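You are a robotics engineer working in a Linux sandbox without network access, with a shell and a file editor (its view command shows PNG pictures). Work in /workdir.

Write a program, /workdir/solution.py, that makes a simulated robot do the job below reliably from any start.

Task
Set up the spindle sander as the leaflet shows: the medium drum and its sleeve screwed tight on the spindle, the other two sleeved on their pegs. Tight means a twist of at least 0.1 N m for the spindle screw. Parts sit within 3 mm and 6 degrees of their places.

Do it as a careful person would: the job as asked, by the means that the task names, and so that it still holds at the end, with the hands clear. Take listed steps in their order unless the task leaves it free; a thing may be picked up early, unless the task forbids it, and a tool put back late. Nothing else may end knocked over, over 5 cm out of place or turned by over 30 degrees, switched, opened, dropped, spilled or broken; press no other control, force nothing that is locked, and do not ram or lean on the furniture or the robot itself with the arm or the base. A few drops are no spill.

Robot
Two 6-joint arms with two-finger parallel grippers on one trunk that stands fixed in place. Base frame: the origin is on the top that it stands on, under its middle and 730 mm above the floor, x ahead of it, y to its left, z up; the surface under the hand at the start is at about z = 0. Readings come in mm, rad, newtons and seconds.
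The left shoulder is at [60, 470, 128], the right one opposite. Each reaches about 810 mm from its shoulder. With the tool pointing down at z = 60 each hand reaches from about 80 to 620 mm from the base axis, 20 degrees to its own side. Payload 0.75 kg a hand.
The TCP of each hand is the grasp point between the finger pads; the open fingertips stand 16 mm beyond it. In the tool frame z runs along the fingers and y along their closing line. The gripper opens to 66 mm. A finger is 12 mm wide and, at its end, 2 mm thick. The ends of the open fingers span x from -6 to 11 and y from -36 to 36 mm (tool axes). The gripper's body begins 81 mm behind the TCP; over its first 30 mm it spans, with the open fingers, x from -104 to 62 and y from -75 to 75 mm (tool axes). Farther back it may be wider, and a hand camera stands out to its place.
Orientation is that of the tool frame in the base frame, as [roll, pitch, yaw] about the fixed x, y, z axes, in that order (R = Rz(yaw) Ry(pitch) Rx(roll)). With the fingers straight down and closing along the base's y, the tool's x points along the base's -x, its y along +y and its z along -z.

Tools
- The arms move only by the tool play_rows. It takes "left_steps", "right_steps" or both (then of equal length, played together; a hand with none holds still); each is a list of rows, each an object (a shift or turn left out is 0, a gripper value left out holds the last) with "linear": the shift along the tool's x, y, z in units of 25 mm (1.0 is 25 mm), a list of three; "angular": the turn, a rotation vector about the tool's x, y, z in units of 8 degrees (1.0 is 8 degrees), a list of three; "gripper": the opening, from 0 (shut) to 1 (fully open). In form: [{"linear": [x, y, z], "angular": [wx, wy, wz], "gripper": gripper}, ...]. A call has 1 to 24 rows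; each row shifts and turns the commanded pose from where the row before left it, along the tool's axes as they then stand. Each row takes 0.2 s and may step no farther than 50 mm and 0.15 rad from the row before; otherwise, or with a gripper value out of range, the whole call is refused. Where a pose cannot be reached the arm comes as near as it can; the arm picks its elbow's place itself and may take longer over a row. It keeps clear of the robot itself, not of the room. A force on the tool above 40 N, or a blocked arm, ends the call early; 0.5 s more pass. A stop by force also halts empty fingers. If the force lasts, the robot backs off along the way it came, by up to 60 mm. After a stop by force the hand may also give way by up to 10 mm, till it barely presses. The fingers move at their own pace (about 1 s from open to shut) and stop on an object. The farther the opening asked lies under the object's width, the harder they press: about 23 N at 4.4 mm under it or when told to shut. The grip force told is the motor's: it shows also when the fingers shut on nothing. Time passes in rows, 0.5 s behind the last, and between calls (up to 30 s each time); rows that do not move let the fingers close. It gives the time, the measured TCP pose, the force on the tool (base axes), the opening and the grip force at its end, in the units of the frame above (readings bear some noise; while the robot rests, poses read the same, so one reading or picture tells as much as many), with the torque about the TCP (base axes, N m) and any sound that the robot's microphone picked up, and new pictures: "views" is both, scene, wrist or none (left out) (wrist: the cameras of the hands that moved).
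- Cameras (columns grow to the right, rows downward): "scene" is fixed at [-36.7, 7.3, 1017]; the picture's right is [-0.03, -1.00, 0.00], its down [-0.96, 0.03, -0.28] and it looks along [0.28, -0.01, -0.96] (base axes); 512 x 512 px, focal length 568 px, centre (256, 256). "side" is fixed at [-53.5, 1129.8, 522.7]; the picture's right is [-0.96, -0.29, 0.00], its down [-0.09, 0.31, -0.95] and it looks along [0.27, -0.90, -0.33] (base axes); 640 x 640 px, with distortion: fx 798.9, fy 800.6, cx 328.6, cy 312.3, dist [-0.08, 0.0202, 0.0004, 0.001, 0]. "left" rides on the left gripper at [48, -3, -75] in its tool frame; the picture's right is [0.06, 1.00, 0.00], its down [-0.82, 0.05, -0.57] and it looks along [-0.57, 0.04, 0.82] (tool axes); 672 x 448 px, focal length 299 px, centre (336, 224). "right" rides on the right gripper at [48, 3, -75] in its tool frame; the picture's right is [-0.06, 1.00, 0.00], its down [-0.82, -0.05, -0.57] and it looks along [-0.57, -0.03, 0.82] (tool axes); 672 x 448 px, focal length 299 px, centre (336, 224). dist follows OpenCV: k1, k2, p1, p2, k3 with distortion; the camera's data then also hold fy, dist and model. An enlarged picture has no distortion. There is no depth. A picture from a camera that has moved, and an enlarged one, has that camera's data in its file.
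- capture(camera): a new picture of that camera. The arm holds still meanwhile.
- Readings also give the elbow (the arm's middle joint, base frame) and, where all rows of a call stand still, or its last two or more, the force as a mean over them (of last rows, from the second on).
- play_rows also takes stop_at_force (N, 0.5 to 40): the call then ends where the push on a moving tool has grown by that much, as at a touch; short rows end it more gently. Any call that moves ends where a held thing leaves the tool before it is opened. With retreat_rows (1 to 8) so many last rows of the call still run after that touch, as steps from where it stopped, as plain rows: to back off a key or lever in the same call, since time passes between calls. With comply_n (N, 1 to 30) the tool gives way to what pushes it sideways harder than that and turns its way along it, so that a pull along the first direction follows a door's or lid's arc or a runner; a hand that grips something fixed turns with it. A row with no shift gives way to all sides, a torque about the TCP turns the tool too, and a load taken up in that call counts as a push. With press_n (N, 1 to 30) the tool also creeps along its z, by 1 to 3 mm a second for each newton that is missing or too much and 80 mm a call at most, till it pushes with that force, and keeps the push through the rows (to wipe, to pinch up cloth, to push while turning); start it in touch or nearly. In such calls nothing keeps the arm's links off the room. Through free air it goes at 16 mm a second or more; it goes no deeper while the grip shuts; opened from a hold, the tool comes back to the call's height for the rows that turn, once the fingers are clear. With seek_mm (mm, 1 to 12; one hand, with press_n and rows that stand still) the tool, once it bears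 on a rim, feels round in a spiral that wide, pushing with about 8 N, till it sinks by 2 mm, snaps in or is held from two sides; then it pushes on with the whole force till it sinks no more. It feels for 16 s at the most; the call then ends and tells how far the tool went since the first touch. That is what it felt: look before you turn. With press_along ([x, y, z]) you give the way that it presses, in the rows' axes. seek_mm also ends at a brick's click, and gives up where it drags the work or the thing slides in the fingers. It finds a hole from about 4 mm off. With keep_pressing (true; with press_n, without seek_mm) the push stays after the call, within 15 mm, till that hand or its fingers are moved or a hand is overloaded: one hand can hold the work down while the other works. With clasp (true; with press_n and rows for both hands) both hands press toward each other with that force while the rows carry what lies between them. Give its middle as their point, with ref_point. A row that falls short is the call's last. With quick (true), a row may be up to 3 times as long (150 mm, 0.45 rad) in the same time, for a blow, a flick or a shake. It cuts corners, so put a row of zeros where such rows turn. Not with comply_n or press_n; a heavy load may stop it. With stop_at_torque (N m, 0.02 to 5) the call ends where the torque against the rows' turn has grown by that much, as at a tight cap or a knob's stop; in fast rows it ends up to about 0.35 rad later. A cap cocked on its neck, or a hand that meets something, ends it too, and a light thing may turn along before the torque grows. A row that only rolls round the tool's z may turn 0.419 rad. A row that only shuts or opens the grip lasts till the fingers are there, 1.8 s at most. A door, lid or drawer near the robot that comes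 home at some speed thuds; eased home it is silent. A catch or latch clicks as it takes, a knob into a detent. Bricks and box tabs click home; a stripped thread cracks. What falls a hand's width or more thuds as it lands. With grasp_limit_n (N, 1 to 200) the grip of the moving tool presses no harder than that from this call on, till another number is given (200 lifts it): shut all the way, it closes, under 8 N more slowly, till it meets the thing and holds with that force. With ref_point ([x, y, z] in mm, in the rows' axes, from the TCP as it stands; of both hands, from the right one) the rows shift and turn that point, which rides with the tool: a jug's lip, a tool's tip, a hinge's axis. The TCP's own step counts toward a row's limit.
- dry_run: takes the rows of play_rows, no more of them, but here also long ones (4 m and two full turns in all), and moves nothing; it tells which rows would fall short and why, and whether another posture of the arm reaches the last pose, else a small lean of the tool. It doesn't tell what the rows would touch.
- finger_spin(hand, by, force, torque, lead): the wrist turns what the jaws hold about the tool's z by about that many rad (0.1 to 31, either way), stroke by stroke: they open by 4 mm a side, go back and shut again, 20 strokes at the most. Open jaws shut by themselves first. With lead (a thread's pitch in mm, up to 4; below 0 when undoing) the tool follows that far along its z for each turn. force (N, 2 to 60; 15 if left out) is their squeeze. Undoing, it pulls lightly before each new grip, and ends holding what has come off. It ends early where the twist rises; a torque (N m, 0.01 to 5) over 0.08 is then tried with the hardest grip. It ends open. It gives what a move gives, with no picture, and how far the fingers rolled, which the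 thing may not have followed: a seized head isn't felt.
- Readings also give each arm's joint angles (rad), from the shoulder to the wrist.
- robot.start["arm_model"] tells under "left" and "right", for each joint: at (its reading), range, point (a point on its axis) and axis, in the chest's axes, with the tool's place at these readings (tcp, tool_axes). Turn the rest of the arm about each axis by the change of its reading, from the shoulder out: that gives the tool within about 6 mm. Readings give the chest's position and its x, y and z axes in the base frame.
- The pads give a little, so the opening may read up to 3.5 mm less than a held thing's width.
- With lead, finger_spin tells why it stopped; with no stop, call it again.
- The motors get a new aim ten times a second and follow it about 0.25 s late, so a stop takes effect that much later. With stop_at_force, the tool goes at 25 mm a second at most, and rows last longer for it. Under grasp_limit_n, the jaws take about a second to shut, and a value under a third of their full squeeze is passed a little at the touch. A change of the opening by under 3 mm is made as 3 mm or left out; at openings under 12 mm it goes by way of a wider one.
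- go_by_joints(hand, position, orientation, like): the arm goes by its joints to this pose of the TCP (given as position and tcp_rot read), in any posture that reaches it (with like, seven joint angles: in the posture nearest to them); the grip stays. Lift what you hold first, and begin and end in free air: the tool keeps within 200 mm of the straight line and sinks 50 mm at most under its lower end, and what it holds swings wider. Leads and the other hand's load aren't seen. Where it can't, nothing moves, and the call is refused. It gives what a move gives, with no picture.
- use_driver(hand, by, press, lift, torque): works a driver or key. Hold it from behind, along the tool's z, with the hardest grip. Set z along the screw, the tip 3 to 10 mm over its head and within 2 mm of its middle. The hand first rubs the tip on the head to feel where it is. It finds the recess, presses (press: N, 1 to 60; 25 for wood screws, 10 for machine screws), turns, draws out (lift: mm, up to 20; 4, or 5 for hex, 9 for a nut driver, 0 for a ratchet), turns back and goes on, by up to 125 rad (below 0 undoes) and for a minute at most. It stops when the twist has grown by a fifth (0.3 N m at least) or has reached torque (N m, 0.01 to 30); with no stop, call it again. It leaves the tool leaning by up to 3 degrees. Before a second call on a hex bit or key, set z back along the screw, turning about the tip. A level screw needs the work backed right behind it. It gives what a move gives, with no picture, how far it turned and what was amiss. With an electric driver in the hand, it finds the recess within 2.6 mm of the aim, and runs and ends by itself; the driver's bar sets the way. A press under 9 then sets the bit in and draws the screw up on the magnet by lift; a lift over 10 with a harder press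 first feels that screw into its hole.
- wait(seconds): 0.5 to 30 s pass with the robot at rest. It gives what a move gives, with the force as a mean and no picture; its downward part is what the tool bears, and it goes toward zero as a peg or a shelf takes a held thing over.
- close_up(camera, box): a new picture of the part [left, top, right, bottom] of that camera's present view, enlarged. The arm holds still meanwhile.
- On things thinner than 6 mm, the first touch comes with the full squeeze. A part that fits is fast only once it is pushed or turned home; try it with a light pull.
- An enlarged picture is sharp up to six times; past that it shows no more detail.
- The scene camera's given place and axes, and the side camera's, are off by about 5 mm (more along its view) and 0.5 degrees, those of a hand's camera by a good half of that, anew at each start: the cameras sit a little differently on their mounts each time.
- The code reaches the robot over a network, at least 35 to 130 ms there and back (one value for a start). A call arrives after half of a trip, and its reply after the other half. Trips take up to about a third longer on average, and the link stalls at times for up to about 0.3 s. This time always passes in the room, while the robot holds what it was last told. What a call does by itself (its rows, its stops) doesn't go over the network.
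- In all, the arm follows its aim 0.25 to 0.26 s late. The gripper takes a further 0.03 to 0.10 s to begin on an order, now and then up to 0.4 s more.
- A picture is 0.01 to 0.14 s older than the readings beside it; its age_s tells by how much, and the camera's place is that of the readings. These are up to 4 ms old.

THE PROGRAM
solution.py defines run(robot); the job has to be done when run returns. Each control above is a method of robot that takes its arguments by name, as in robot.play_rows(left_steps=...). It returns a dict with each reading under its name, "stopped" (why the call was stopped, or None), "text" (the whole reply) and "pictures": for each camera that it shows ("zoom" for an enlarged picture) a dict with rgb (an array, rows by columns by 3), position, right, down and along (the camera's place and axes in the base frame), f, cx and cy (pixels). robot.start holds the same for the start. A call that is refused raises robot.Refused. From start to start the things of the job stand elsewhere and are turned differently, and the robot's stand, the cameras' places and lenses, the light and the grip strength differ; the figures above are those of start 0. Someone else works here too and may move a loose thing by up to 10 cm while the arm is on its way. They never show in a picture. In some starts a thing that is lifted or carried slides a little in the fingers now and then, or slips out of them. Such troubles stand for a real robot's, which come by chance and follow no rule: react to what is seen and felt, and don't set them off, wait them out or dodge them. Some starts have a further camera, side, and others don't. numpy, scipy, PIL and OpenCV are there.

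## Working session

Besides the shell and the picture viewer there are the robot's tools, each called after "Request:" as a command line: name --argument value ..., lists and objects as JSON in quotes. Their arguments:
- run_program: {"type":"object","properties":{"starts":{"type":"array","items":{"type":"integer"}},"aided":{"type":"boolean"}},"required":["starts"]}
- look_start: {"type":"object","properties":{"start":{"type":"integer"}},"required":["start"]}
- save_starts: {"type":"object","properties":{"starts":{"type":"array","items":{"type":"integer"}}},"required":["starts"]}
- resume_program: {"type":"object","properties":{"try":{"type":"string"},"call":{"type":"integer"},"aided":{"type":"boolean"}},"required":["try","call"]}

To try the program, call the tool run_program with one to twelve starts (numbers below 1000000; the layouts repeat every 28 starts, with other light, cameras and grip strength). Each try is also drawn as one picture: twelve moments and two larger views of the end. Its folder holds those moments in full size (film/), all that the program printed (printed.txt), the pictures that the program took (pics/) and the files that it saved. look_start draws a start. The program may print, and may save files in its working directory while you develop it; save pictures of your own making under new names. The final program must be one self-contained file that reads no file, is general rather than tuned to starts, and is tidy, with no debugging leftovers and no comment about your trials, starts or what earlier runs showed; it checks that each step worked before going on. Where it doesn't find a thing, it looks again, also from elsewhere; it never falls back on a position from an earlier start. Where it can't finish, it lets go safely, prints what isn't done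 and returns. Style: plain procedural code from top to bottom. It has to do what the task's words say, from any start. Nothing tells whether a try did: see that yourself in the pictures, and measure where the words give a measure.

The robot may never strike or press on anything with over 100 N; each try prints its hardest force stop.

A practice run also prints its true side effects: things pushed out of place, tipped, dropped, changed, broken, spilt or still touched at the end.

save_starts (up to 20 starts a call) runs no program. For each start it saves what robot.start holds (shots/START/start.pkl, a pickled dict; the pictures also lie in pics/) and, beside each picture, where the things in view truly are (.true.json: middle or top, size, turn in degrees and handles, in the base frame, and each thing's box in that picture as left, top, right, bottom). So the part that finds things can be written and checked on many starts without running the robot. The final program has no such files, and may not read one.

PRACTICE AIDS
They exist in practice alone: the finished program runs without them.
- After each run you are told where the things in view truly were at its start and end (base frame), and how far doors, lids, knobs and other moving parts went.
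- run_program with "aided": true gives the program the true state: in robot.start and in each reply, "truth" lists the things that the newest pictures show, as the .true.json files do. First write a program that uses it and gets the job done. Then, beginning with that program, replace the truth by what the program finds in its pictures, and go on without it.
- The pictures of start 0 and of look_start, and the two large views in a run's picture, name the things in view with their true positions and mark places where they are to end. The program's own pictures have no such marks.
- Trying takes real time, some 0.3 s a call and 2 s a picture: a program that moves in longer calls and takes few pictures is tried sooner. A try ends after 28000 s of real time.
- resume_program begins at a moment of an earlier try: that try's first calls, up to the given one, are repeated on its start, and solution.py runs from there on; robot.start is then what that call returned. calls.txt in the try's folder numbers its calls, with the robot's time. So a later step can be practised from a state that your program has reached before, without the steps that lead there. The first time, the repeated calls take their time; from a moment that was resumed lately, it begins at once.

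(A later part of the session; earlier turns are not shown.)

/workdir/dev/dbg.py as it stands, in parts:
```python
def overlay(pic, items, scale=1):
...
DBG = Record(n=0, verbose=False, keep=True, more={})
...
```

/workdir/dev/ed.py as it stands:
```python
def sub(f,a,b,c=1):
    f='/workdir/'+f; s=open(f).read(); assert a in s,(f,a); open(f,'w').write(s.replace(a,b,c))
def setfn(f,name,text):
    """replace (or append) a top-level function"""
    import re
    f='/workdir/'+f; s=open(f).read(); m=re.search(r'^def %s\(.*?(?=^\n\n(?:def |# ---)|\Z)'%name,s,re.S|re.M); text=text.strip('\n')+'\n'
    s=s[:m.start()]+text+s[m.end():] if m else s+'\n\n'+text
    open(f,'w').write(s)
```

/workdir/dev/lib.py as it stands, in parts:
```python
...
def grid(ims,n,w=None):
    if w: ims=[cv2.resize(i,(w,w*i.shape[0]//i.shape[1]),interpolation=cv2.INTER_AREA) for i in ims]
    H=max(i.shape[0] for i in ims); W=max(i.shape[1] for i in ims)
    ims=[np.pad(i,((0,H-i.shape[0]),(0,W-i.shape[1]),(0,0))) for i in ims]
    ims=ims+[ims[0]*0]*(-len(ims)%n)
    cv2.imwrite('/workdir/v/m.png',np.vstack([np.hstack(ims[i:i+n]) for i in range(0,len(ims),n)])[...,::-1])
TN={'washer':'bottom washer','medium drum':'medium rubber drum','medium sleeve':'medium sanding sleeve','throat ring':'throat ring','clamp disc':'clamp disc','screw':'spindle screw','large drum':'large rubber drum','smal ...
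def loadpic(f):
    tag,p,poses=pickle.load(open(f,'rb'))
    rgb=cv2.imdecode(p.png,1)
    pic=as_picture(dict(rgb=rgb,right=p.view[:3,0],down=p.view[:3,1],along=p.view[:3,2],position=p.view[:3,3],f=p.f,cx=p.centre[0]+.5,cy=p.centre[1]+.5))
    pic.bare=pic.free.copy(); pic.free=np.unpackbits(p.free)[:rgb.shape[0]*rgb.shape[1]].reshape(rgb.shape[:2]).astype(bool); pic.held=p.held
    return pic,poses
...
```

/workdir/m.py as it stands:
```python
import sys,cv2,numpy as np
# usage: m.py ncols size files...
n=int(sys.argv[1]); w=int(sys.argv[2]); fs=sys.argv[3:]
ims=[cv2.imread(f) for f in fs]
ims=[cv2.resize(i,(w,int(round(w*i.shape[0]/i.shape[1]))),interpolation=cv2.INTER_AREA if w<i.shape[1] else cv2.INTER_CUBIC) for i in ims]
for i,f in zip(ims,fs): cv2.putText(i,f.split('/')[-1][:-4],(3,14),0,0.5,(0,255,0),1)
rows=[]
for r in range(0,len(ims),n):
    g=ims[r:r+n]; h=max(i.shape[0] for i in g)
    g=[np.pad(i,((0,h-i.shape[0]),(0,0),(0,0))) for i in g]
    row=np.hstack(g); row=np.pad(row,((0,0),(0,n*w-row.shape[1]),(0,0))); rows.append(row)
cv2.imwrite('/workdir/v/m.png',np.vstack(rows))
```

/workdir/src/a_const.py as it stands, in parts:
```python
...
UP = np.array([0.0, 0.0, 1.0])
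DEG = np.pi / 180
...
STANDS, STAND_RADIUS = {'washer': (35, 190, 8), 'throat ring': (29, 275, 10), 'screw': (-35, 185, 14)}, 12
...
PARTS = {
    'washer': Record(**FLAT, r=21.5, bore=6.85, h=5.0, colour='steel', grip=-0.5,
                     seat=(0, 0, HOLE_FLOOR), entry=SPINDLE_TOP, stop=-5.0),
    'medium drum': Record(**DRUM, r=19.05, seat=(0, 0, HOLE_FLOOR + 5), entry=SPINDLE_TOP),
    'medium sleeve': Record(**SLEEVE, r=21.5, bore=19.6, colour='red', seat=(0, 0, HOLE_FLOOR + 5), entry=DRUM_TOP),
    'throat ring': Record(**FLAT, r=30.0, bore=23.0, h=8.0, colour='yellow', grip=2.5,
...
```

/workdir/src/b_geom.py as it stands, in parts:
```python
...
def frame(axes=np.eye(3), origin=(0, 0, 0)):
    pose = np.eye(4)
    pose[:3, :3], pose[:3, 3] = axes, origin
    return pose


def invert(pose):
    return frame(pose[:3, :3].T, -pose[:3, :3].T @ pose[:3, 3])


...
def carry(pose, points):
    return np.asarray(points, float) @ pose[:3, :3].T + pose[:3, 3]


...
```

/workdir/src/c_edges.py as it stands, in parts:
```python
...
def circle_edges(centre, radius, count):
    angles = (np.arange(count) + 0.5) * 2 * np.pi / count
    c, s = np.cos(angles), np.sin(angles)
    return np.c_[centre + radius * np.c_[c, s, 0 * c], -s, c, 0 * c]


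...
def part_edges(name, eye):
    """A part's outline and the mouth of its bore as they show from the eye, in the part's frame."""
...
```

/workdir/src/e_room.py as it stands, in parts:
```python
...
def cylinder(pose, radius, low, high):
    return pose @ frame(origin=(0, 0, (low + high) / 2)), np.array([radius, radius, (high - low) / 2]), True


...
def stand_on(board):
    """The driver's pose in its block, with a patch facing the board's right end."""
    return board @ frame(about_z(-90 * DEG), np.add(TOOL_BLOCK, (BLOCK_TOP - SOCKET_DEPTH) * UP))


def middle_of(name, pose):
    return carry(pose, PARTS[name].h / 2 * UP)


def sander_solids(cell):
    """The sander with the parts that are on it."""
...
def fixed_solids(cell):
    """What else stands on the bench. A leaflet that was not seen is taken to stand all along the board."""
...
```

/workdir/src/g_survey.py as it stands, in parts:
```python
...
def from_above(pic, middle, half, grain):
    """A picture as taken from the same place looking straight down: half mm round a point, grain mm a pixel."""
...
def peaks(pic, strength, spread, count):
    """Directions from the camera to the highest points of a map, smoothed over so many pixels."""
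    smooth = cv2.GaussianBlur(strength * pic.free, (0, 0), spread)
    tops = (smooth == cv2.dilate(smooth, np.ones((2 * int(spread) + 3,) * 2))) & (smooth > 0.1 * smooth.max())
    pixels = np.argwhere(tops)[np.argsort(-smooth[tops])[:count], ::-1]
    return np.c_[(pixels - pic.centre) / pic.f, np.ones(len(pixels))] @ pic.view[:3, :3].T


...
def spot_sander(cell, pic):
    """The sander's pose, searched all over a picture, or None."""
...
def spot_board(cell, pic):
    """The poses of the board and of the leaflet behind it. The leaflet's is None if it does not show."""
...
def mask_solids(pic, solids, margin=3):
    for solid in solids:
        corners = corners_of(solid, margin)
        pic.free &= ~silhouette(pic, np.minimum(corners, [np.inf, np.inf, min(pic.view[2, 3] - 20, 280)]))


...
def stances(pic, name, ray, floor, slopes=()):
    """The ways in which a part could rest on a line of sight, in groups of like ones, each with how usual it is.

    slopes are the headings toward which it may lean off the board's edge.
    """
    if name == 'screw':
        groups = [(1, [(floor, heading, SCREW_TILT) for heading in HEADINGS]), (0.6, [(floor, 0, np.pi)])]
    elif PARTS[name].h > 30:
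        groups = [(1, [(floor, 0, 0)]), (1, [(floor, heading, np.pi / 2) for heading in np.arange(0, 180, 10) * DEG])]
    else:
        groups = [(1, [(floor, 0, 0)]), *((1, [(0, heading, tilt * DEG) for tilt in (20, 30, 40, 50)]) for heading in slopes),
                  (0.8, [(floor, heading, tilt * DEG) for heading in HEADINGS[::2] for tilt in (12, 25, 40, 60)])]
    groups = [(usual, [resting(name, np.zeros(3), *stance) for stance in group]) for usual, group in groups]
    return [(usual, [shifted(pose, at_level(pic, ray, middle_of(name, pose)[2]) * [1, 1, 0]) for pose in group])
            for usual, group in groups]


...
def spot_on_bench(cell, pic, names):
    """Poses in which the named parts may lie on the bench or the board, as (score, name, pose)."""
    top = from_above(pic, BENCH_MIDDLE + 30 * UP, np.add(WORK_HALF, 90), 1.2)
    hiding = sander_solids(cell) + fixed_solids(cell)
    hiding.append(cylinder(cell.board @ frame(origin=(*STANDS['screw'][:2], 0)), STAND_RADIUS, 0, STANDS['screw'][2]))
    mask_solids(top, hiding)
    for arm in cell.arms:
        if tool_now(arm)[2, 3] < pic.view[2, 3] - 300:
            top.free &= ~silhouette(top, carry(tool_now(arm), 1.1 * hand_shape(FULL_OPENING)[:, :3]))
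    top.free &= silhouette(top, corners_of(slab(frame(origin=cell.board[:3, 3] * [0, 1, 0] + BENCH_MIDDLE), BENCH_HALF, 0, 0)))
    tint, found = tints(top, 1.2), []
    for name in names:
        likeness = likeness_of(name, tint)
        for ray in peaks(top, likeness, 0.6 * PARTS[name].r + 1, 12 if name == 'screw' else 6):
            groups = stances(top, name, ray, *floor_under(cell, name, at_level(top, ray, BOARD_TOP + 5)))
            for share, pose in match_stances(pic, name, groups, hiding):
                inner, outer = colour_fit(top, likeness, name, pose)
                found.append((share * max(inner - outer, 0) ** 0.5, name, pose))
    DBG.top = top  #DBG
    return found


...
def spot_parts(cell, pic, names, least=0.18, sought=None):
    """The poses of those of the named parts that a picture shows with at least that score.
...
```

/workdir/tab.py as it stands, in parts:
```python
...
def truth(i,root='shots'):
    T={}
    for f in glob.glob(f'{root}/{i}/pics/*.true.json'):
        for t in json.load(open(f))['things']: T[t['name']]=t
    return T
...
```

```bash
cd /workdir && cat src/j_driver.py src/k_job.py; cat build.py dev/xh.py dev/dbg.py dev/lib.py dev/s2.py dev/k3.py
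```

```text
# ---------------------------------------------------------------- tightening the screw

def fit_driver(pic, guess, lowest, reach):
    """The driver's pose in the camera's frame, searched within reach pixels, or None."""
    middle = DRIVER.grip * UP

    def outline(eye):
        return driver_edges(eye + middle, lowest) - np.r_[middle, 0, 0, 0]

    guess = guess @ frame(origin=middle)
    scales = 1 + np.linspace(-1, 1, 5) * reach / 400
    starts = [guess] + [slide_outline(pic, variants(guess @ nudge([0, 0, z, 0, tilt, 0]), np.zeros(3), scales),
                                      outline, reach, False) for z in (-10, 0, 10) for tilt in (-0.07, 0, 0.07)]
    pose, share, _ = max((fit_outline(pic, start, outline, [3, 3, 3, 0.03, 0.04, 0.04], (8, 6, 4, 3, 2), False)
                          for start in starts), key=lambda found: found[1])
    log('  driver', show('driver', pic, [(pose, outline, False)]), round(share, 2), (invert(guess) @ pose)[:3, 3], turn_vector((invert(guess) @ pose)[:3, :3]) / DEG)  #DBG
    return pose @ frame(origin=-middle) if share > 0.65 else None


def measure_driver(arm, lowest=0):
    """Measures how the driver sits in the fingers. Returns whether it was seen there."""
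    pic = snap(arm)
    for reach in (10, 60):
        pose = fit_driver(pic, invert(arm.mount) @ arm.grasp, lowest, reach)
        if pose is not None:
            arm.grasp = arm.mount @ pose
            return holding(arm, 'driver')
    return False


def look_past_driver(arm, place, radius):
    pic = snap(arm, carry(invert(tool_now(arm) @ arm.mount), place), radius)
    pic.held = 'driver', invert(arm.mount) @ arm.grasp
    return pic


def find_head(arm, expected, reach):
    """The pose of the screw head's top, searched within reach mm by way of the disc under it, or None."""
    screw, disc = PARTS['screw'], PARTS['clamp disc']

    def disc_outline(eye):
        edges = part_edges('clamp disc', eye)
        return edges[np.hypot(edges[:, 0], edges[:, 1]) > disc.r - 2]

    def head_outline(eye):
        return screw_edges(eye + screw.h * UP, False) - np.r_[screw.h * UP, 0, 0, 0]

    pic = look_past_driver(arm, carry(expected, -8 * UP), disc.r + 4 + reach)
    guess = invert(pic.view) @ expected @ frame(origin=-(disc.h + 7) * UP)
    starts = [slide_outline(pic, [pose], disc_outline, int((reach + 2) * pic.f / guess[2, 3]))
              for pose in variants(guess, np.zeros(3), (0.97, 0.985, 1, 1.015, 1.03))]
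    below, share, _ = max((fit_outline(pic, start, disc_outline, [3, 3, 4, 0.003, 0.003, 0.001]) for start in starts),
                          key=lambda found: found[1])
    head, head_share, _ = max((fit_outline(pic, below @ frame(origin=(disc.h + height) * UP), head_outline,
                                           [0.3, 0.3, 2, 0.002, 0.002, 0.001], (4, 3, 2)) for height in (4, 6, 8, 10)),
                              key=lambda found: found[1])
    log('  head', show('head', pic, [(head, head_outline, True), (below, disc_outline, True), (pic.held[1], driver_edges, False)]), round(share, 2), round(head_share, 2), (invert(below) @ head)[:3, 3], (invert(expected) @ pic.view @ head)[:3, 3])  #DBG
    return pic.view @ head if share > 0.4 and head_share > 0.5 else None


def find_socket(arm, expected, reach):
    """The pose of the mouth of the driver's hole in its block, searched within reach mm, or None."""
    def outline(eye):
        return np.vstack([rectangle_edges([0, 0, 0], BLOCK_HALF[::-1], 4), circle_edges([0, 0, 0], SOCKET_RADIUS, 60)])

    pic = look_past_driver(arm, expected[:3, 3], 50 + reach)
    guess = invert(pic.view) @ expected
    turns = [(0, 0, a * DEG) for a in (-6, -3, 0, 3, 6)]
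    guess = slide_outline(pic, variants(guess, np.zeros(3), (1,), turns), outline, int((reach + 2) * pic.f / guess[2, 3]))
    pose, share, _ = fit_outline(pic, guess, outline, [3, 3, 3, 0.003, 0.003, 0.04])
    log('  socket', show('socket', pic, [(pose, outline, True), (pic.held[1], driver_edges, False)]), round(share, 2), (invert(expected) @ pic.view @ pose)[:3, 3])  #DBG
    return pic.view @ pose if share > 0.45 else None


def aim_driver(cell, arm, find, target, leeway):
    """Brings the driver's tip just over a target. Returns the target's pose as last seen, or None."""
    solids, shape, axis = solids_of(cell, arm), hand_shape(2 * DRIVER.r), target[:3, 2]
    headings = HEADINGS if find is find_head else [0]
    tools = [target @ frame(about_z(heading)) @ invert(arm.grasp) for heading in headings]
    tool = min(tools, key=lambda tool: pose_cost(solids, arm.hand, tool, (-15, 15, 45), shape))
    if not travel(cell, arm, shifted(tool, 45 * axis)):
        return None
    for height, gain, reach in [(28, 0.9, 16), (14, 0.8, 5)] + [(5, 0.6, 2)] * 10:
        come_down(arm, tool_for(arm, shifted(target, height * axis)), gain)
        target = find(arm, target, reach) if measure_driver(arm) else None
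        if target is None:
            return None
        over = invert(target) @ tool_now(arm) @ arm.grasp
        log(' tip', over[:3, 3], over[:2, 2] / DEG, arm.force)  #DBG
        if height < 10 and np.hypot(*over[:2, 3]) < leeway:
            return target
        leeway += 0.05
    return None


def take_driver(cell, arm):
    """Takes the driver by its sides, so that the camera sees its tip. Returns whether the hand holds it, lifted."""
    grasp = grasp_pose('driver', DRIVER_LEAN)
    if not bring_hand(cell, arm, cell.stand @ frame(origin=(14, 0, 105)) @ grasp):
        return False
    for height, reach in ((85, 100), (60, 20)):
        come_down(arm, cell.stand @ frame(origin=(14, 0, height)) @ grasp, 0.9)
        pic = snap(arm)
        pose = fit_driver(pic, invert(pic.view) @ cell.stand, SOCKET_DEPTH, reach)
        if pose is None:
            return False
        driver = pic.view @ pose
        cell.stand = frame(swing(driver[:3, 2], UP) @ driver[:3, :3], driver[:3, 3])
    go_straight(arm, driver @ frame(origin=(0, 0, 8)) @ grasp, 8)
    go_straight(arm, shifted(driver @ grasp, 0.7 * miss_of(arm, tool_aimed(arm), DRIVER.pad)), 4)
    log('  at driver', miss_of(arm, driver @ grasp, DRIVER.pad) @ driver[:3, :3], arm.force)  #DBG
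    set_opening(arm, 0, grasp_limit_n=DRIVER.squeeze)
    arm.grasp = invert(tool_now(arm)) @ driver
    if not measure_driver(arm, SOCKET_DEPTH):
        leave_driver(cell, arm)
        return False
    arm.held = 'driver'
    return rise(arm, SOCKET_DEPTH + 36, step=8) and measure_driver(arm)


def leave_driver(cell, arm):
    set_opening(arm, FULL_OPENING)
    arm.held = None
    go_straight(arm, shifted(tool_aimed(arm), 12 * cell.stand[:3, 0] + 90 * UP), 10)


def drive_screw(cell, arm):
    """Presses the driver on the screw, which makes it run. Returns whether its clutch let go on the seated screw."""
    seated = seat_pose(cell.sander, 'screw') @ frame(origin=PARTS['screw'].h * UP)
    head = aim_driver(cell, arm, find_head, seated @ frame(origin=4 * UP), 0.7)
    if head is None:
        return False
    axis, clicked = head[:3, 2], False
    sink(arm, tool_for(arm, shifted(head, -2 * axis)), arm.grasp[:3, 3], axis)
    for spell in range(6):
        take_readings(arm, arm.robot.play_rows(**{arm.hand + '_steps': [{}] * 20}, press_n=DRIVER_PRESS + spell // 3 * 2,
                                               press_along=(-arm.grasp[:3, 2]).tolist()))
        tip = carry(invert(head) @ tool_now(arm), arm.grasp[:3, 3])
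        log(' press', tip, arm.force, DBG.reply[arm.hand + '_torque'], arm.heard, DBG.t)  #DBG
        clicked = 'click' in arm.heard
        if clicked or arm.stopped or tip[2] < -22 or np.hypot(*tip[:2]) > 25:
            break
    for step in range(12):
        if carry(invert(head) @ tool_now(arm), arm.grasp[:3, 3])[2] < 22:
            go_straight(arm, shifted(tool_aimed(arm), 15 * axis), 8)
    settle(arm)
    log(' settled', (arm.q - arm.aim) / DEG, DBG.t)  #DBG
    return clicked


def return_driver(cell, arm):
    """Sets the driver back into its block. Returns whether it stands there."""
    mouth = aim_driver(cell, arm, find_socket, cell.stand @ frame(origin=SOCKET_DEPTH * UP), 1.0)
    if mouth is None:
        return False
    cell.stand, tip = mouth @ frame(origin=-SOCKET_DEPTH * UP), arm.grasp[:3, 3]
    if sink(arm, tool_for(arm, shifted(mouth, -12 * UP)), tip) < 6:
        go_straight(arm, tool_for(arm, shifted(cell.stand, 6 * UP)), 5, stop_at_force=20)
        sink(arm, tool_for(arm, cell.stand), tip)
    log(' returned', carry(invert(cell.stand) @ tool_now(arm), tip), arm.force)  #DBG
    if measure_driver(arm, SOCKET_DEPTH) and carry(invert(cell.stand) @ tool_now(arm), arm.grasp[:3, 3])[2] < 15:
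        leave_driver(cell, arm)
        return True
    rise(arm, SOCKET_DEPTH + 20)
    return False


def tighten(cell):
    """Tightens the screw with the driver and puts that back. Returns whether both worked."""
    arm = cell.arms[HANDS.index('right')]
    if not any(take_driver(cell, arm) for attempt in range(3) if not arm.held):
        return False
    tight = any(drive_screw(cell, arm) for attempt in range(4) if holding(arm, 'driver'))
    return any(return_driver(cell, arm) for attempt in range(4) if holding(arm, 'driver')) and tight


# ---------------------------------------------------------------- the job

def new_cell(robot):
    """What is known of the bench. Till it is mapped, things are taken to stand in its middle."""
    board = frame(origin=BENCH_MIDDLE + BOARD_TOP * UP)
    return Record(robot=robot, arms=[new_arm(robot, hand) for hand in HANDS], mapped=False,
                  camera=as_picture(robot.start['pictures']['scene']), scene_shift=np.zeros(3),
                  board=board, stand=stand_on(board), leaflet=None, sander=shifted(board, -SANDER_FOOT * UP),
                  parts={}, fitted=[], shunned=[], misses={name: [] for name in PARTS})


def check_seat(cell, arm, name):
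    """Looks whether a part rests on its seat and notes where it is. Returns whether it does."""
    pose, height = find_on_post(cell, arm, name)
    if abs(height) < SEATED or name == 'screw' and 0 < height < SCREW_LOOSE + SEATED:
        cell.fitted.append(name)
    elif pose is not None:
        cell.parts[name] = pose
    return name in cell.fitted


def search(cell, name):
    """Looks for a part with the scene camera, then with the hands' cameras. Returns whether it was found."""
    if survey(cell, name) and name in cell.parts:
        return True
    seat = carry(cell.sander, [*PARTS[name].seat[:2], 0])
    around = carry(cell.sander, [(0, 125, SANDER_FOOT), (0, -125, SANDER_FOOT), (-130, 0, SANDER_FOOT), (150, 0, SANDER_FOOT)])
    places = [carry(cell.board, (x, y, 0)) for x, y in ((130, 330), (-120, 460), (-230, 220), (150, 0), (-230, -220), (-120, -460), (170, -330))]
    for place in [seat, *sorted(around, key=lambda place: -place[0]), *places]:
        arm, view = viewpoint(cell, place)
        if view is None or not bring_hand(cell, arm, view):
            continue
        if place is seat:
            check_seat(cell, arm, name)
        if name not in cell.fitted and name not in cell.parts:
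            pic = snap(arm)
            cell.parts.update(spot_parts(cell, pic, [name], 0.22, name))
            log('  search', show('search', pic, []), place.round(), np.sort([c[0] for c in DBG.choices])[::-1][:3])  #DBG
        if name in cell.fitted or name in cell.parts:
            return True
    return False


def move(cell, name, away_from=None):
    """Takes a part one move on: to its seat or to a better place. Returns False if there is no way to take it."""
    plan = approach(cell, name, away_from)
    if plan is None:
        cell.misses[name].append(middle_of(name, cell.parts.pop(name)))
        return True
    if plan.cost == np.inf:
        return False
    arm = plan.arm
    if not pick(cell, arm, name, plan.pose, plan.tool):
        return True
    for attempt in range(3 if plan.rest is None else 0):
        measure_grasp(arm)
        cost, seat = best_seat(cell, solids_of(cell), arm, name, arm.grasp)
        if cost == np.inf:
            break
        if fit_on(cell, arm, name, seat):
            check_seat(cell, arm, name)
            return True
        if not holding(arm, name):
            break
        shun(cell, arm, seat @ invert(arm.grasp))
        rise(arm, 60, cell.sander[:3, 2])
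        if attempt == 1:
            survey(cell)
    put_down(cell, arm, plan.rest)
    return True


def install(cell, name):
    """Gets a part from wherever it is onto its seat. Returns whether it rests there."""
    for attempt in range(10):
        log('=====', name, attempt, DBG.t)  #DBG
        if name not in cell.parts and not (search(cell, name) or search(cell, name)):
            return False
        if name not in cell.fitted and not move(cell, name):
            place = middle_of(name, cell.parts[name])
            near = sorted(cell.parts, key=lambda other: np.linalg.norm(middle_of(other, cell.parts[other]) - place))
            if not any(move(cell, other, place) for other in near[1:3]
                       if np.linalg.norm(middle_of(other, cell.parts[other]) - place) < 130):
                return False
        if name in cell.fitted:
            return True
    return False


def run(robot):
    cell = new_cell(robot)
    steps = [*list(PARTS)[:6], 'tighten', *list(PARTS)[6:]]
    cell, steps = dev_start(cell, steps)  #DBG
    try:
        ready = cell.mapped or any(survey(cell) and calibrate(cell) for attempt in range(3))
        dump(cell, 'ready')  #DBG
        while ready and steps and (tighten(cell) if steps[0] == 'tighten' else install(cell, steps[0])):
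            dump(cell, steps[0])  #DBG
            steps.pop(0)
    except robot.Refused as refusal:
        print('A move was refused:', refusal)
    for arm in cell.arms:
        if arm.held in PARTS:
            put_down(cell, arm)
        park(cell, arm)
    print('Not done: ' + ', '.join(steps) if steps else 'The sander is set up.')
# usage: build.py final | build.py [extra files]  -> solution.py
import sys,glob
src=''.join(open(f).read() for f in sorted(glob.glob('/workdir/src/*.py')))
if sys.argv[1:]==['final']:
    src=''.join(l for l in src.splitlines(True) if '#DBG' not in l)
else:
    src+=open('/workdir/dev/dbg.py').read()+''.join('\n\n'+open(f).read() for f in sys.argv[1:])
compile(src,'solution.py','exec')
open('/workdir/solution.py','w').write(src); print(len(src.splitlines()),'lines')
import pickle
class Counter:
    def __init__(s, r): s.r = r; s.n = 0; s.start = r.start; s.Refused = r.Refused
    def __getattr__(s, k):
        def f(**kw):
            s.n += 1; return getattr(s.r, k)(**kw)
        return f
def dump(cell, name):
    global new_arm
    pickle.dump((cell.robot.n, Record(**{**vars(cell), 'robot': None, 'arms': [Record(**{**vars(a), 'robot': None}) for a in cell.arms]})), open(name.replace(' ', '_') + '.pkl', 'wb'))
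    log('dump', name, 'call', cell.robot.n)
def load(robot, f):
    robot.n, cell = pickle.load(open(f, 'rb')); cell.robot = robot
    for a in cell.arms: a.robot = robot
    return cell
def dev_start(cell, steps):
    robot = Counter(cell.robot); DBG.t = robot.start['t']; DBG.reply = robot.start
    cell.robot = robot
    for a in cell.arms: a.robot = robot
    if RESUME:
        cell = load(robot, RESUME); last = RESUME.split('/')[-1][:-4].replace('_', ' ')
        steps = steps[steps.index(last) + 1:] if last in steps else steps
    return cell, steps


def overlay(pic, items, scale=1):
    im = cv2.resize(np.clip(255 * (pic.rgb / 255.) ** 0.75, 0, 255).astype(np.uint8), None, fx=scale, fy=scale, interpolation=cv2.INTER_CUBIC)
    for k, (pose, outline, held) in enumerate(items):
        e = visible_edges(pic, pose, outline, held)
        for u in project(pic, carry(pose, e[:, :3])):
            cv2.circle(im, (int(((u[0] + .5) * scale - .5) * 16), int(((u[1] + .5) * scale - .5) * 16)), 14, [(0, 255, 255), (255, 0, 255), (0, 255, 0)][k % 3], -1, cv2.LINE_AA, 4)
    return im


DBG = Record(n=0, verbose=False, keep=True, more={})
import builtins


def log(*a):
    with open('log.txt', 'a') as f: builtins.print(*a, file=f)

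np.set_printoptions(precision=2, suppress=True, linewidth=170)


def savepic(pic, f):
    import pickle
    pickle.dump(('bench', Record(f=pic.f, centre=pic.centre, view=pic.view, held=None, png=cv2.imencode('.png', pic.rgb)[1], free=np.packbits(pic.free)), []), open(f, 'wb'))


def show(tag, pic, items):
    DBG.n += 1
    cv2.imwrite('d%03d_%s.jpg' % (DBG.n, tag.replace(' ', '_')), overlay(pic, items)[..., ::-1], [cv2.IMWRITE_JPEG_QUALITY, 90])
    if items and DBG.keep:
        import pickle
        pickle.dump((tag, Record(f=pic.f, centre=pic.centre, view=pic.view, held=pic.held, png=cv2.imencode('.png', pic.rgb)[1], free=np.packbits(pic.free)), [i[0] for i in items]), open('d%03d.pkl' % DBG.n, 'wb'))
    return DBG.n
import glob,pickle,sys,json; sys.path.insert(0,"/workdir")
for f in sorted(glob.glob('/workdir/src/*.py'))+['/workdir/dev/dbg.py']: exec(compile(open(f).read(),f,'exec'))
def grid(ims,n,w=None):
    if w: ims=[cv2.resize(i,(w,w*i.shape[0]//i.shape[1]),interpolation=cv2.INTER_AREA) for i in ims]
    H=max(i.shape[0] for i in ims); W=max(i.shape[1] for i in ims)
    ims=[np.pad(i,((0,H-i.shape[0]),(0,W-i.shape[1]),(0,0))) for i in ims]
    ims=ims+[ims[0]*0]*(-len(ims)%n)
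    cv2.imwrite('/workdir/v/m.png',np.vstack([np.hstack(ims[i:i+n]) for i in range(0,len(ims),n)])[...,::-1])
TN={'washer':'bottom washer','medium drum':'medium rubber drum','medium sleeve':'medium sanding sleeve','throat ring':'throat ring','clamp disc':'clamp disc','screw':'spindle screw','large drum':'large rubber drum','small drum':'small rubber drum','large sleeve':'large sanding sleeve','small sleeve':'small sanding sleeve'}
def loadpic(f):
    tag,p,poses=pickle.load(open(f,'rb'))
    rgb=cv2.imdecode(p.png,1)
    pic=as_picture(dict(rgb=rgb,right=p.view[:3,0],down=p.view[:3,1],along=p.view[:3,2],position=p.view[:3,3],f=p.f,cx=p.centre[0]+.5,cy=p.centre[1]+.5))
    pic.bare=pic.free.copy(); pic.free=np.unpackbits(p.free)[:rgb.shape[0]*rgb.shape[1]].reshape(rgb.shape[:2]).astype(bool); pic.held=p.held
    return pic,poses
def sub(f,a,b,c=1):
    s=open(f).read(); assert a in s,(f,a); open(f,'w').write(s.replace(a,b,c))
exec(open('/workdir/dev/lib.py').read())
from tab import truth
import time
out=[]
def log(*a): out.append(' '.join(map(str,a)))
ims=[]
for f in sorted(sum([glob.glob(a) for a in sys.argv[1:]],[])):
    t0=time.time(); out.clear()
    pic,_=loadpic(f); i=int(f.split('start')[1].split('/')[0]); T=truth(i%28)
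    cell=Record(fitted=[],parts={},arms=[]); cell.misses={n:[] for n in PARTS}; cell.sander=spot_sander(cell,pic)
    s=T['spindle sander']; R=about_z(s['yaw']*DEG); e=carry(cell.sander,[47.5,0,0])-s['centre']
    cell.board,cell.leaflet=spot_board(cell,pic); b=T.get('spindle sander board')
    t1=time.time(); found=spot_parts(cell,pic,list(PARTS))
    print(i,i%28,out[0][:60],e.round(),'tilt',(cell.sander[:2,2]/DEG).round(1),s['tilt'],*out[1:],(cell.board[:3,3]-b['centre']).round() if b else '',round(t1-t0),round(time.time()-t1))
    o=[]
    for n in PARTS:
        ch=sorted([(c[0],np.linalg.norm((middle_of(n,c[2])-T[TN[n]]['centre'])),np.arccos(abs(c[2][2,2]))/DEG) for c in DBG.choices if c[1]==n])[::-1]
        good=[c for c in ch if c[1]<28 and abs(c[2]-min(T[TN[n]]['tilt'],180-T[TN[n]]['tilt']))<20]; bad=[c for c in ch if c not in good]
        ok=n in found and np.linalg.norm(middle_of(n,found[n])-T[TN[n]]['centre'])<28
        o.append('%s%.2f/%.2f(%d)'%('' if ok else '!!'+n,good[0][0] if good else 0,bad[0][0] if bad else 0,good[0][1] if good else 99))
    print('   ',*o,*[np.r_[np.round(DBG.more[id(c[2])],2),c[2][:2,3].round()] for c in sorted(DBG.choices,key=lambda c:-c[0]) if c[1]=='screw'][:2])
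    top=DBG.top; top.free[:]=True; B=invert(top.view)
    items=[(B@cell.board,board_edges,True),(B@cell.sander,sander_edges,True)]+([(B@cell.leaflet,leaflet_edges,True)] if cell.leaflet is not None else [])+[(B@p,lambda e,n=n:part_edges(n,e),True) for n,p in found.items()]
    items.append((B@cell.board,lambda e:circle_edges(SCREW_STAND+SCREW_STAND_TOP*UP,SCREW_STAND_RADIUS,16),True))
    ims.append(overlay(top,items))
grid(ims[:6],2)
exec(open('/workdir/dev/k2.py').read().split("if __name__")[0])
import time
log=lambda *a: None
def offline(i):
    cell,T=mkcell(i)
    if not hasattr(cell,'board'):
        d=T.get('tool block') or T['electric cross screwdriver']; R=about_z((d['yaw']+90)*DEG); cell.board=frame(R,np.r_[d['centre'][:2],12]-R@TOOL_BLOCK)
    cell.stand=stand_on(cell.board); cell.shunned=[]; cell.misses={n:[] for n in PARTS}
    S=pickle.load(open('/workdir/shots/0/start.pkl','rb'))
    for a in cell.arms: a.camera=as_picture(S['pictures'][a.hand]); a.mount=nominal_mount(a.hand); a.held=None; a.q=joints_of(a.hand,frame(pointing_down(0),SHOULDER[a.hand]+PARKED)); a.offsets=np.zeros(6)
    f=glob.glob('/workdir/runs/*_start%d/bench*.pkl'%(i+28))
    if f:
        c=f'/workdir/dev/cache{i}.pkl'
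        if not glob.glob(c):
            pic=loadpic(f[-1])[0]; s=spot_sander(cell,pic); d=cell.sander[:3,3]-s[:3,3]; pic.view=shifted(pic.view,d*[1,1,0]); cell.sander=shifted(s,d*[1,1,0]); b,cell.leaflet=spot_board(cell,pic)
            cell.parts=spot_parts(cell,pic,list(PARTS)); pickle.dump((cell.sander,cell.leaflet,cell.parts),open(c,'wb'))
        cell.sander,cell.leaflet,cell.parts=pickle.load(open(c,'rb'))
    return cell
if __name__=='__main__':
  for i in map(int,sys.argv[1:]):
    cell=offline(i); out=[]
    for n in PARTS:
        t=time.time(); p=plan_move(cell,n); s=''
        if p.cost==np.inf: s='NONE'
        else:
            s='%s%d:%.0f'%(p.arm.hand[0],round(p.lean/DEG),p.cost)
            if p.rest is not None:
                cell.parts[n]=p.rest; q=plan_move(cell,n); s+='>(%d,%d)%s%d:%.0f[%ds]'%(*p.rest[:2,3],q.arm.hand[0],round(q.lean/DEG),q.cost,time.time()-t)
        out.append(s); cell.parts.pop(n); cell.fitted.append(n)
    print(i,*out,flush=True)
```

```bash
cd /workdir && python3 - <<'E'
s=open('dev/s2.py').read()
s=s.replace("b=T.get('spindle sander board')","b=T.get('spindle sander board'); cell.stand=stand_on(cell.board)")
s=s.replace(",*[np.r_[np.round(DBG.more[id(c[2])],2),c[2][:2,3].round()] for c in sorted(DBG.choices,key=lambda c:-c[0]) if c[1]=='screw'][:2])",")")
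s=s.replace("    items.append((B@cell.board,lambda e:circle_edges(SCREW_STAND+SCREW_STAND_TOP*UP,SCREW_STAND_RADIUS,16),True))\n","")
open('dev/s2.py','w').write(s)
E
ls runs | tail -30 | tr '\n' ' '; ls runs/017*/bench*.pkl | wc -l; ls runs/035*/bench*.pkl; time python3 dev/s2.py 'runs/017*/bench*.pkl'
```

```text
017_start33 017_start35 017_start37 017_start38 017_start42 017_start45 017_start48 017_start50 017_start53 018_start0 019_start0 020_start0 021_start0 022_start0 023_start0 024_start0 025_start0 026_start0 027_start0 028_start0 029_start0 030_start0 031_start0 032_start0 033_start0 034_start0 035_start56 035_start58 035_start62 035_start66 10
runs/035_start56/bench12.pkl
runs/035_start58/bench127.pkl
runs/035_start58/bench374.pkl
runs/035_start58/bench5.pkl
runs/035_start58/bench513.pkl
runs/035_start58/bench534.pkl
runs/035_start58/bench594.pkl
runs/035_start58/bench677.pkl
runs/035_start58/bench737.pkl
runs/035_start58/bench821.pkl
runs/035_start62/bench12.pkl
runs/035_start62/bench444.pkl
runs/035_start62/bench473.pkl
runs/035_start62/bench501.pkl
runs/035_start62/bench564.pkl
runs/035_start62/bench593.pkl
runs/035_start62/bench623.pkl
runs/035_start62/bench841.pkl
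runs/035_start62/bench877.pkl
runs/035_start62/bench912.pkl
runs/035_start62/bench917.pkl
runs/035_start66/bench13.pkl
runs/035_start66/bench296.pkl
runs/035_start66/bench451.pkl
runs/035_start66/bench472.pkl
runs/035_start66/bench532.pkl
30 2 sander [0.93 0.89 0.84] [5. 2. 1.] tilt [-3.8  0.3] 3 board 0.94 leaflet 1.0 [7. 2. 0.] 3 4
    0.52/0.50(8) 0.65/0.27(8) 0.56/0.10(12) 0.81/0.04(9) 0.58/0.33(6) 0.34/0.17(7) 0.68/0.21(7) 0.62/0.23(9) 0.69/0.17(7) 0.75/0.17(4)
33 5 sander [1.   0.55 0.46] [ -5. -10.   0.] tilt [-0.2  0.5] 0 board 0.9 leaflet 0.97 [ -5. -11.   0.] 3 5
    0.59/0.23(12) 0.65/0.26(12) 0.89/0.18(11) 0.60/0.03(13) 0.59/0.10(10) 0.25/0.20(12) 0.68/0.27(10) 0.63/0.27(12) 0.79/0.17(11) 0.68/0.20(11)
35 7 sander [1.   1.   0.55] [-12.  -9.   1.] tilt [1.1 0.7] 0 board 0.9 leaflet 1.0 [-14.  -9.   0.] 3 5
    0.58/0.22(17) 0.69/0.28(17) 0.87/0.18(16) 0.55/0.02(19) 0.58/0.11(16) !!screw0.00/0.13(99) 0.74/0.20(16) 0.60/0.21(15) 0.72/0.06(15) 0.81/0.23(15)
37 9 sander [1.   1.   0.55] [-6.  5. -0.] tilt [ 0.8 -0.3] 0 board 0.88 leaflet 1.0  3 4
    0.55/0.25(7) 0.67/0.36(6) 0.86/0.32(8) 0.56/0.04(7) 0.40/0.09(9) 0.28/0.18(9) 0.72/0.27(9) 0.65/0.34(7) 0.68/0.21(10) 0.74/0.19(9)
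38 10 sander [0.97 0.55 0.47] [-1.  2.  1.] tilt [-2.7 -0.4] 2 board 0.95 leaflet 1.0 [-0.  3.  0.] 3 4
    0.51/0.21(4) 0.71/0.25(3) 0.87/0.26(5) 0.78/0.08(4) 0.53/0.29(3) 0.27/0.22(3) 0.77/0.22(4) 0.70/0.21(4) 0.75/0.14(3) 0.82/0.21(3)
42 14 sander [0.98 0.98 0.55] [-3. -0. -0.] tilt [ 0.  -0.4] 0 board 0.88 leaflet 0.97 [-4.  1.  0.] 3 4
    0.51/0.22(4) 0.66/0.27(3) 0.84/0.27(3) 0.71/0.09(3) 0.51/0.42(4) 0.55/0.20(3) 0.78/0.27(3) 0.68/0.26(4) 0.72/0.16(4) 0.83/0.22(3)
45 17 sander [1.   1.   0.55] [-12.  -6.   0.] tilt [0.4 0.4] 0 board 0.9 leaflet 1.0 [-12.  -6.   0.] 3 5
    0.58/0.27(13) 0.66/0.30(10) 0.87/0.37(14) 0.53/0.07(15) 0.42/0.36(13) 0.38/0.20(14) 0.66/0.27(14) 0.70/0.26(12) 0.69/0.19(14) 0.78/0.27(15)
48 20 sander [0.95 0.55 0.53] [-7. 14. -0.] tilt [-0.2 -0.6] 0 board 0.88 leaflet 1.0 [-8. 15.  0.] 3 4
    0.51/0.18(16) 0.72/0.30(21) 0.89/0.33(16) 0.79/0.00(16) 0.30/0.27(16) 0.35/0.16(16) 0.66/0.23(15) 0.53/0.24(16) 0.80/0.19(16) 0.69/0.16(16)
50 22 sander [1.   0.55 0.54] [-2. -7. -0.] tilt [ 0.  -0.1] 0 board 0.91 leaflet 0.99 [-2. -7.  0.] 2 4
    0.48/0.14(7) 0.77/0.27(7) 0.88/0.26(5) 0.78/0.04(5) 0.62/0.57(8) !!screw0.00/0.16(99) 0.72/0.21(10) 0.65/0.18(7) 0.72/0.22(10) 0.83/0.22(9)
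53 25 sander [0.98 0.97 0.83] [ 9.  2. -0.] tilt [-0.1  0.4] 0 board 0.96 leaflet 1.0 [8. 0. 0.] 3 4
    0.51/0.28(9) 0.62/0.25(10) 0.71/0.18(9) 0.47/0.02(9) 0.50/0.20(7) 0.39/0.23(8) 0.73/0.26(7) 0.57/0.23(7) 0.57/0.14(6) 0.78/0.14(5)
real	1m11.381s
user	1m10.290s
sys	0m1.254s
```

```bash
cd /workdir && cat > dev/s4.py <<'E'
exec(open('/workdir/dev/lib.py').read())
from tab import truth
log=lambda *a: None
ims=[]
for i in map(int,sys.argv[2:]):
    f=sorted(glob.glob('/workdir/runs/*_start%d/bench*.pkl'%i))[0]
    pic,_=loadpic(f); T=truth(i%28)
    cell=Record(fitted=[],parts={},arms=[]); cell.misses={n:[] for n in PARTS}; cell.sander=spot_sander(cell,pic)
    cell.board,cell.leaflet=spot_board(cell,pic); cell.stand=stand_on(cell.board)
    n=sys.argv[1]
    found=spot_parts(cell,pic,[n])
    d=carry(cell.sander,[47.5,0,0])-T['spindle sander']['centre']; d[2]=0
    for c in sorted(DBG.choices,key=lambda c:-c[0])[:3]: print(i,round(c[0],2),middle_of(n,c[2])-d,c[2][:3,2],T[TN[n]]['centre'],carry(invert(cell.board),middle_of(n,c[2])))
    for c in [None]+sorted(DBG.choices,key=lambda c:-c[0])[:2]:
        p=np.array(T[TN[n]]['centre'])+d if c is None else middle_of(n,c[2])
        near=from_above(pic,p,60,0.35); 
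        if c is None:
            hid=sander_solids(cell)+fixed_solids(cell); hid.append(cylinder(cell.board @ frame(origin=(*STANDS['screw'][:2], 0)), STAND_RADIUS, 0, STANDS['screw'][2])); mask_solids(near,hid); near.rgb[~near.free]//=2
        ims.append(overlay(near,[] if c is None else [(invert(near.view)@c[2],lambda e:part_edges(n,e),True)]))
grid(ims,3)
E
python3 dev/s4.py screw 35 50; cp v/m.png v/a.png; python3 dev/s4.py washer 30; cp v/m.png v/b.png; python3 dev/s4.py 'clamp disc' 50 48; cp v/m.png v/c.png; python3 m.py 1 1029 v/a.png v/b.png v/c.png
```

```text
35 0.13 [617.73 614.2    4.56] [ 0.98 -0.11  0.14] [429.0, 150.0, 16.0] [289.08 559.3   -7.44]
35 0.13 [606.08 614.22   4.66] [ 0.98 -0.1   0.14] [429.0, 150.0, 16.0] [277.43 559.34  -7.34]
35 0.12 [564.01 614.54   4.68] [ 0.98 -0.11  0.14] [429.0, 150.0, 16.0] [235.35 559.74  -7.32]
50 0.16 [439.03 543.47   4.61] [0.16 0.98 0.15] [233.0, 191.0, 16.0] [122.66 574.5   -7.39]
50 0.13 [ 395.01 -618.78    4.65] [0.99 0.04 0.15] [233.0, 191.0, 16.0] [  59.1  -586.85   -7.35]
50 0.12 [377.6  531.82   4.53] [ 0.27 -0.95  0.15] [233.0, 191.0, 16.0] [ 61.05 563.88  -7.47]
30 0.52 [370.64 205.84  22.39] [0. 0. 1.] [368.0, 205.0, 23.0] [ 35.53 190.94  10.39]
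30 0.5 [369.19 205.06  30.96] [-0.29 -0.22  0.93] [368.0, 205.0, 23.0] [ 34.02 190.27  18.96]
30 0.25 [299.67 382.01  18.54] [0.13 0.19 0.97] [368.0, 205.0, 23.0] [-21.8  372.01   6.54]
50 0.62 [ 171.78 -264.01   16.44] [ 0. -0.  1.] [175.0, -264.0, 17.0] [-158.13 -228.38    4.44]
50 0.57 [ 174.44 -265.77   10.87] [-0.34  0.07  0.94] [175.0, -264.0, 17.0] [-155.5  -230.18   -1.13]
50 0.48 [ 171.59 -263.57   19.68] [-0.08  0.11  0.99] [175.0, -264.0, 17.0] [-158.31 -227.93    7.68]
48 0.3 [ 217.88 -107.52   16.46] [0. 0. 1.] [218.0, -108.0, 17.0] [-140.63  -91.66    4.46]
48 0.27 [ 218.84 -106.29   18.98] [-0.26 -0.23  0.94] [218.0, -108.0, 17.0] [-139.65  -90.43    6.98]
48 0.13 [ 482.43 -230.72   28.02] [ 0.93 -0.04  0.36] [218.0, -108.0, 17.0] [ 122.59 -217.7    16.02]
```

View /workdir/v/m.png

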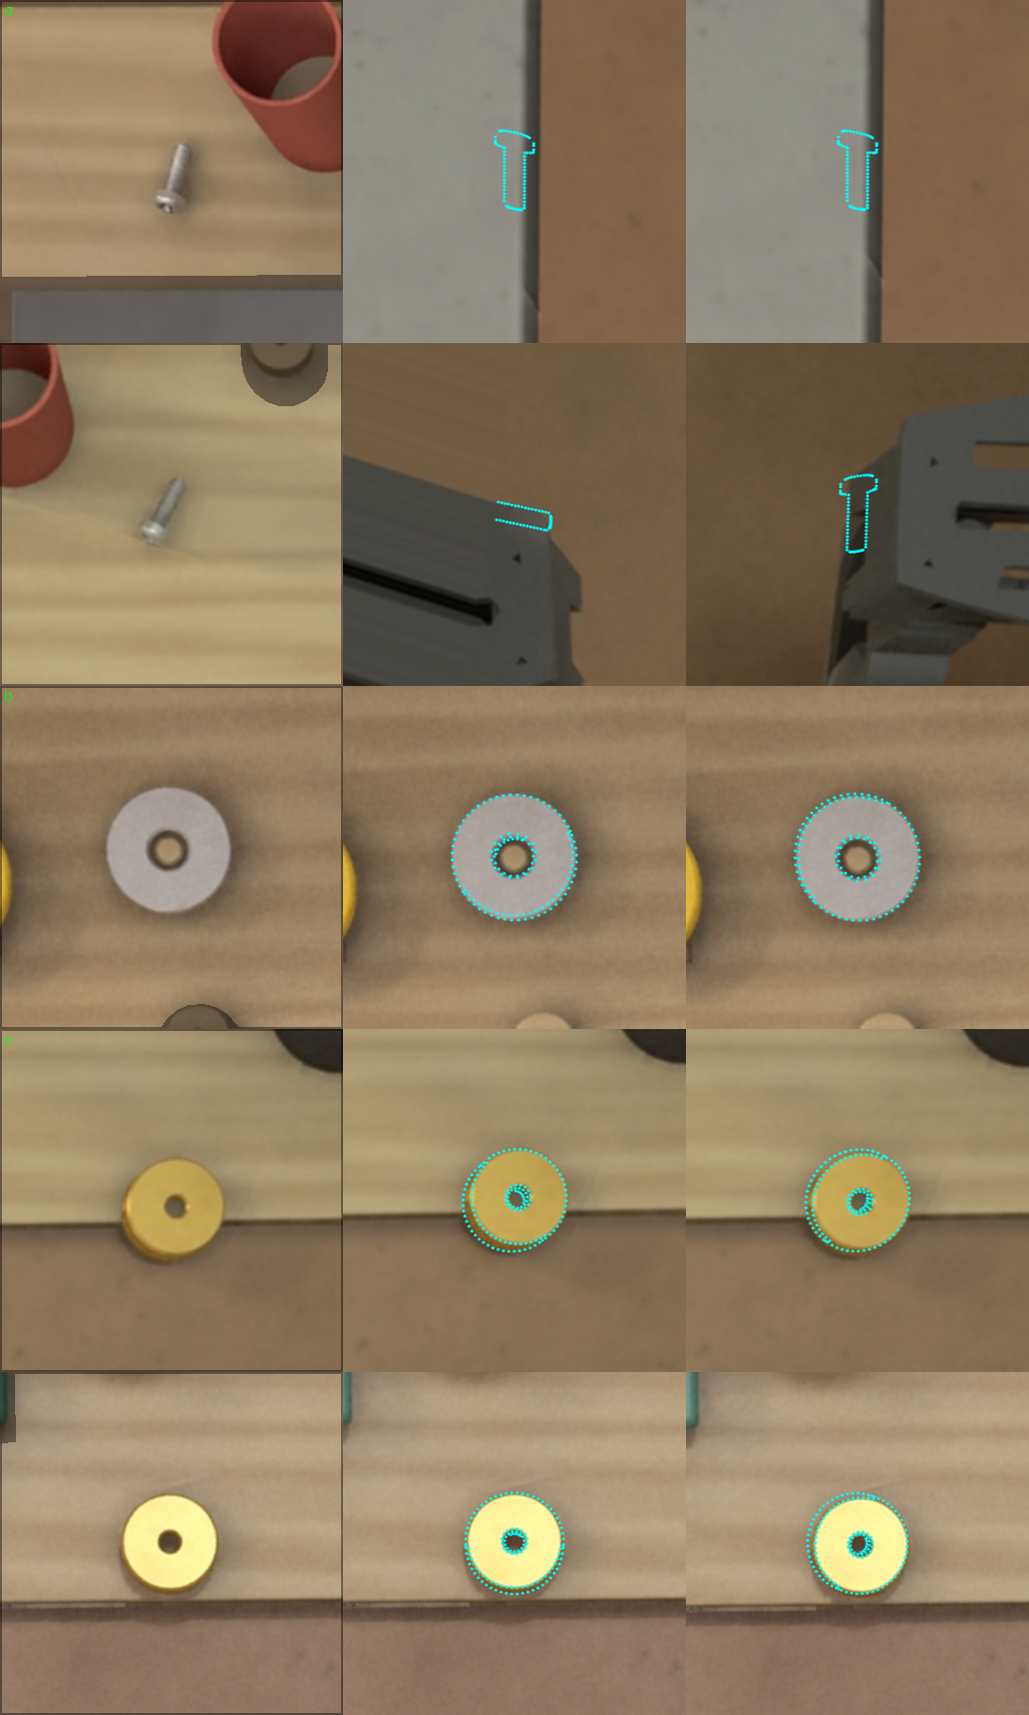

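```bash
cd /workdir && python3 - <<'E'
exec(open('/workdir/dev/ed.py').read())
sub('src/g_survey.py','''    """Directions from the camera to the highest points of a map, smoothed over so many pixels."""
    smooth = cv2.GaussianBlur(strength * pic.free, (0, 0), spread)
''','''    """Directions from the camera to the clearest blobs of a map that are some pixels wide."""
    smooth = cv2.GaussianBlur(strength * pic.free, (0, 0), spread)
    smooth -= cv2.blur(smooth, (2 * int(3 * spread) + 1,) * 2)
''')
sub('src/g_survey.py','(0.8, [(floor, heading, tilt * DEG)','(0.7, [(floor, heading, tilt * DEG)')
sub('src/g_survey.py',"12 if name == 'screw' else 6","16 if name == 'screw' else 6")
E
python3 - <<'E'
import sys; sys.path.insert(0,'/workdir')
from tab import truth
import numpy as np
m=[]
for i in range(28):
    T=truth(i); d=T.get('tool block') or T['electric cross screwdriver']; a=np.radians(d['yaw']+90); R=np.array([[np.cos(a),-np.sin(a)],[np.sin(a),np.cos(a)]])
    o=np.array(d['centre'][:2])-R@[100,-340]
    P=np.array([R.T@(np.array(v['centre'][:2])-o) for k,v in T.items() if any(w in k for w in ('drum','sleeve','washer','ring','disc','spindle screw'))])
    m.append(np.r_[P.min(0),P.max(0)])
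m=np.array(m); print(m.min(0).round(),m.max(0).round()); print(np.sort(m[:,0])[:6].round(),np.sort(m[:,1])[:6].round(),np.sort(m[:,2])[-6:].round(),np.sort(m[:,3])[-6:].round())
E
time python3 dev/s2.py 'runs/017*/bench*.pkl' | grep -v sander
```

```text
[-210. -348.   93.  274.] [ -19. -220.  220.  375.]
[-210. -207. -206. -206. -198. -163.] [-348. -347. -341. -337. -334. -334.] [152. 161. 170. 202. 219. 220.] [366. 368. 370. 371. 372. 375.]
    0.52/0.44(8) 0.65/0.25(8) 0.25/0.14(8) 0.81/0.03(9) 0.58/0.28(6) 0.34/0.17(7) 0.68/0.23(7) 0.62/0.23(9) 0.69/0.18(7) 0.75/0.17(4)
    0.59/0.23(12) 0.65/0.26(12) 0.89/0.18(11) 0.60/0.03(13) 0.59/0.08(10) !!screw0.20/0.20(17) 0.68/0.27(10) 0.63/0.25(12) 0.79/0.07(11) 0.68/0.19(11)
    0.58/0.23(17) 0.69/0.28(17) 0.87/0.18(16) 0.53/0.02(17) 0.58/0.10(16) 0.40/0.20(18) 0.74/0.20(16) 0.60/0.23(15) !!large sleeve0.00/0.06(10) 0.81/0.23(15)
    0.55/0.25(7) 0.67/0.36(6) 0.86/0.22(8) 0.56/0.02(7) 0.40/0.08(9) 0.30/0.21(9) 0.72/0.27(9) 0.69/0.33(7) 0.68/0.21(10) 0.74/0.19(9)
    0.51/0.20(4) 0.71/0.24(3) 0.87/0.26(5) 0.78/0.07(4) 0.53/0.29(3) 0.38/0.24(4) 0.77/0.22(4) 0.71/0.22(4) 0.75/0.07(3) 0.82/0.21(3)
    0.51/0.22(4) 0.66/0.27(3) 0.84/0.27(3) 0.71/0.08(3) 0.51/0.41(4) 0.56/0.21(3) 0.78/0.27(3) 0.68/0.26(4) 0.72/0.16(4) 0.83/0.21(3)
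    0.58/0.27(13) 0.66/0.30(10) 0.87/0.36(14) 0.52/0.06(12) 0.42/0.34(13) 0.41/0.21(14) 0.66/0.27(14) 0.70/0.26(12) 0.69/0.19(14) 0.78/0.27(15)
    0.51/0.18(16) 0.72/0.30(21) 0.89/0.33(16) 0.79/0.00(16) 0.30/0.23(16) 0.35/0.16(17) 0.66/0.23(15) 0.53/0.24(16) 0.80/0.19(16) 0.69/0.16(16)
    0.47/0.13(6) 0.77/0.28(7) 0.88/0.28(5) 0.78/0.04(5) 0.62/0.57(8) 0.31/0.24(5) 0.72/0.21(10) 0.65/0.18(7) 0.72/0.23(10) 0.83/0.22(9)
    0.51/0.28(9) 0.62/0.25(10) 0.71/0.19(9) 0.47/0.02(9) 0.50/0.15(7) 0.41/0.21(7) 0.73/0.26(7) 0.57/0.21(7) 0.56/0.14(6) 0.78/0.14(5)
real	0m56.079s
user	0m55.423s
sys	0m1.020s
```

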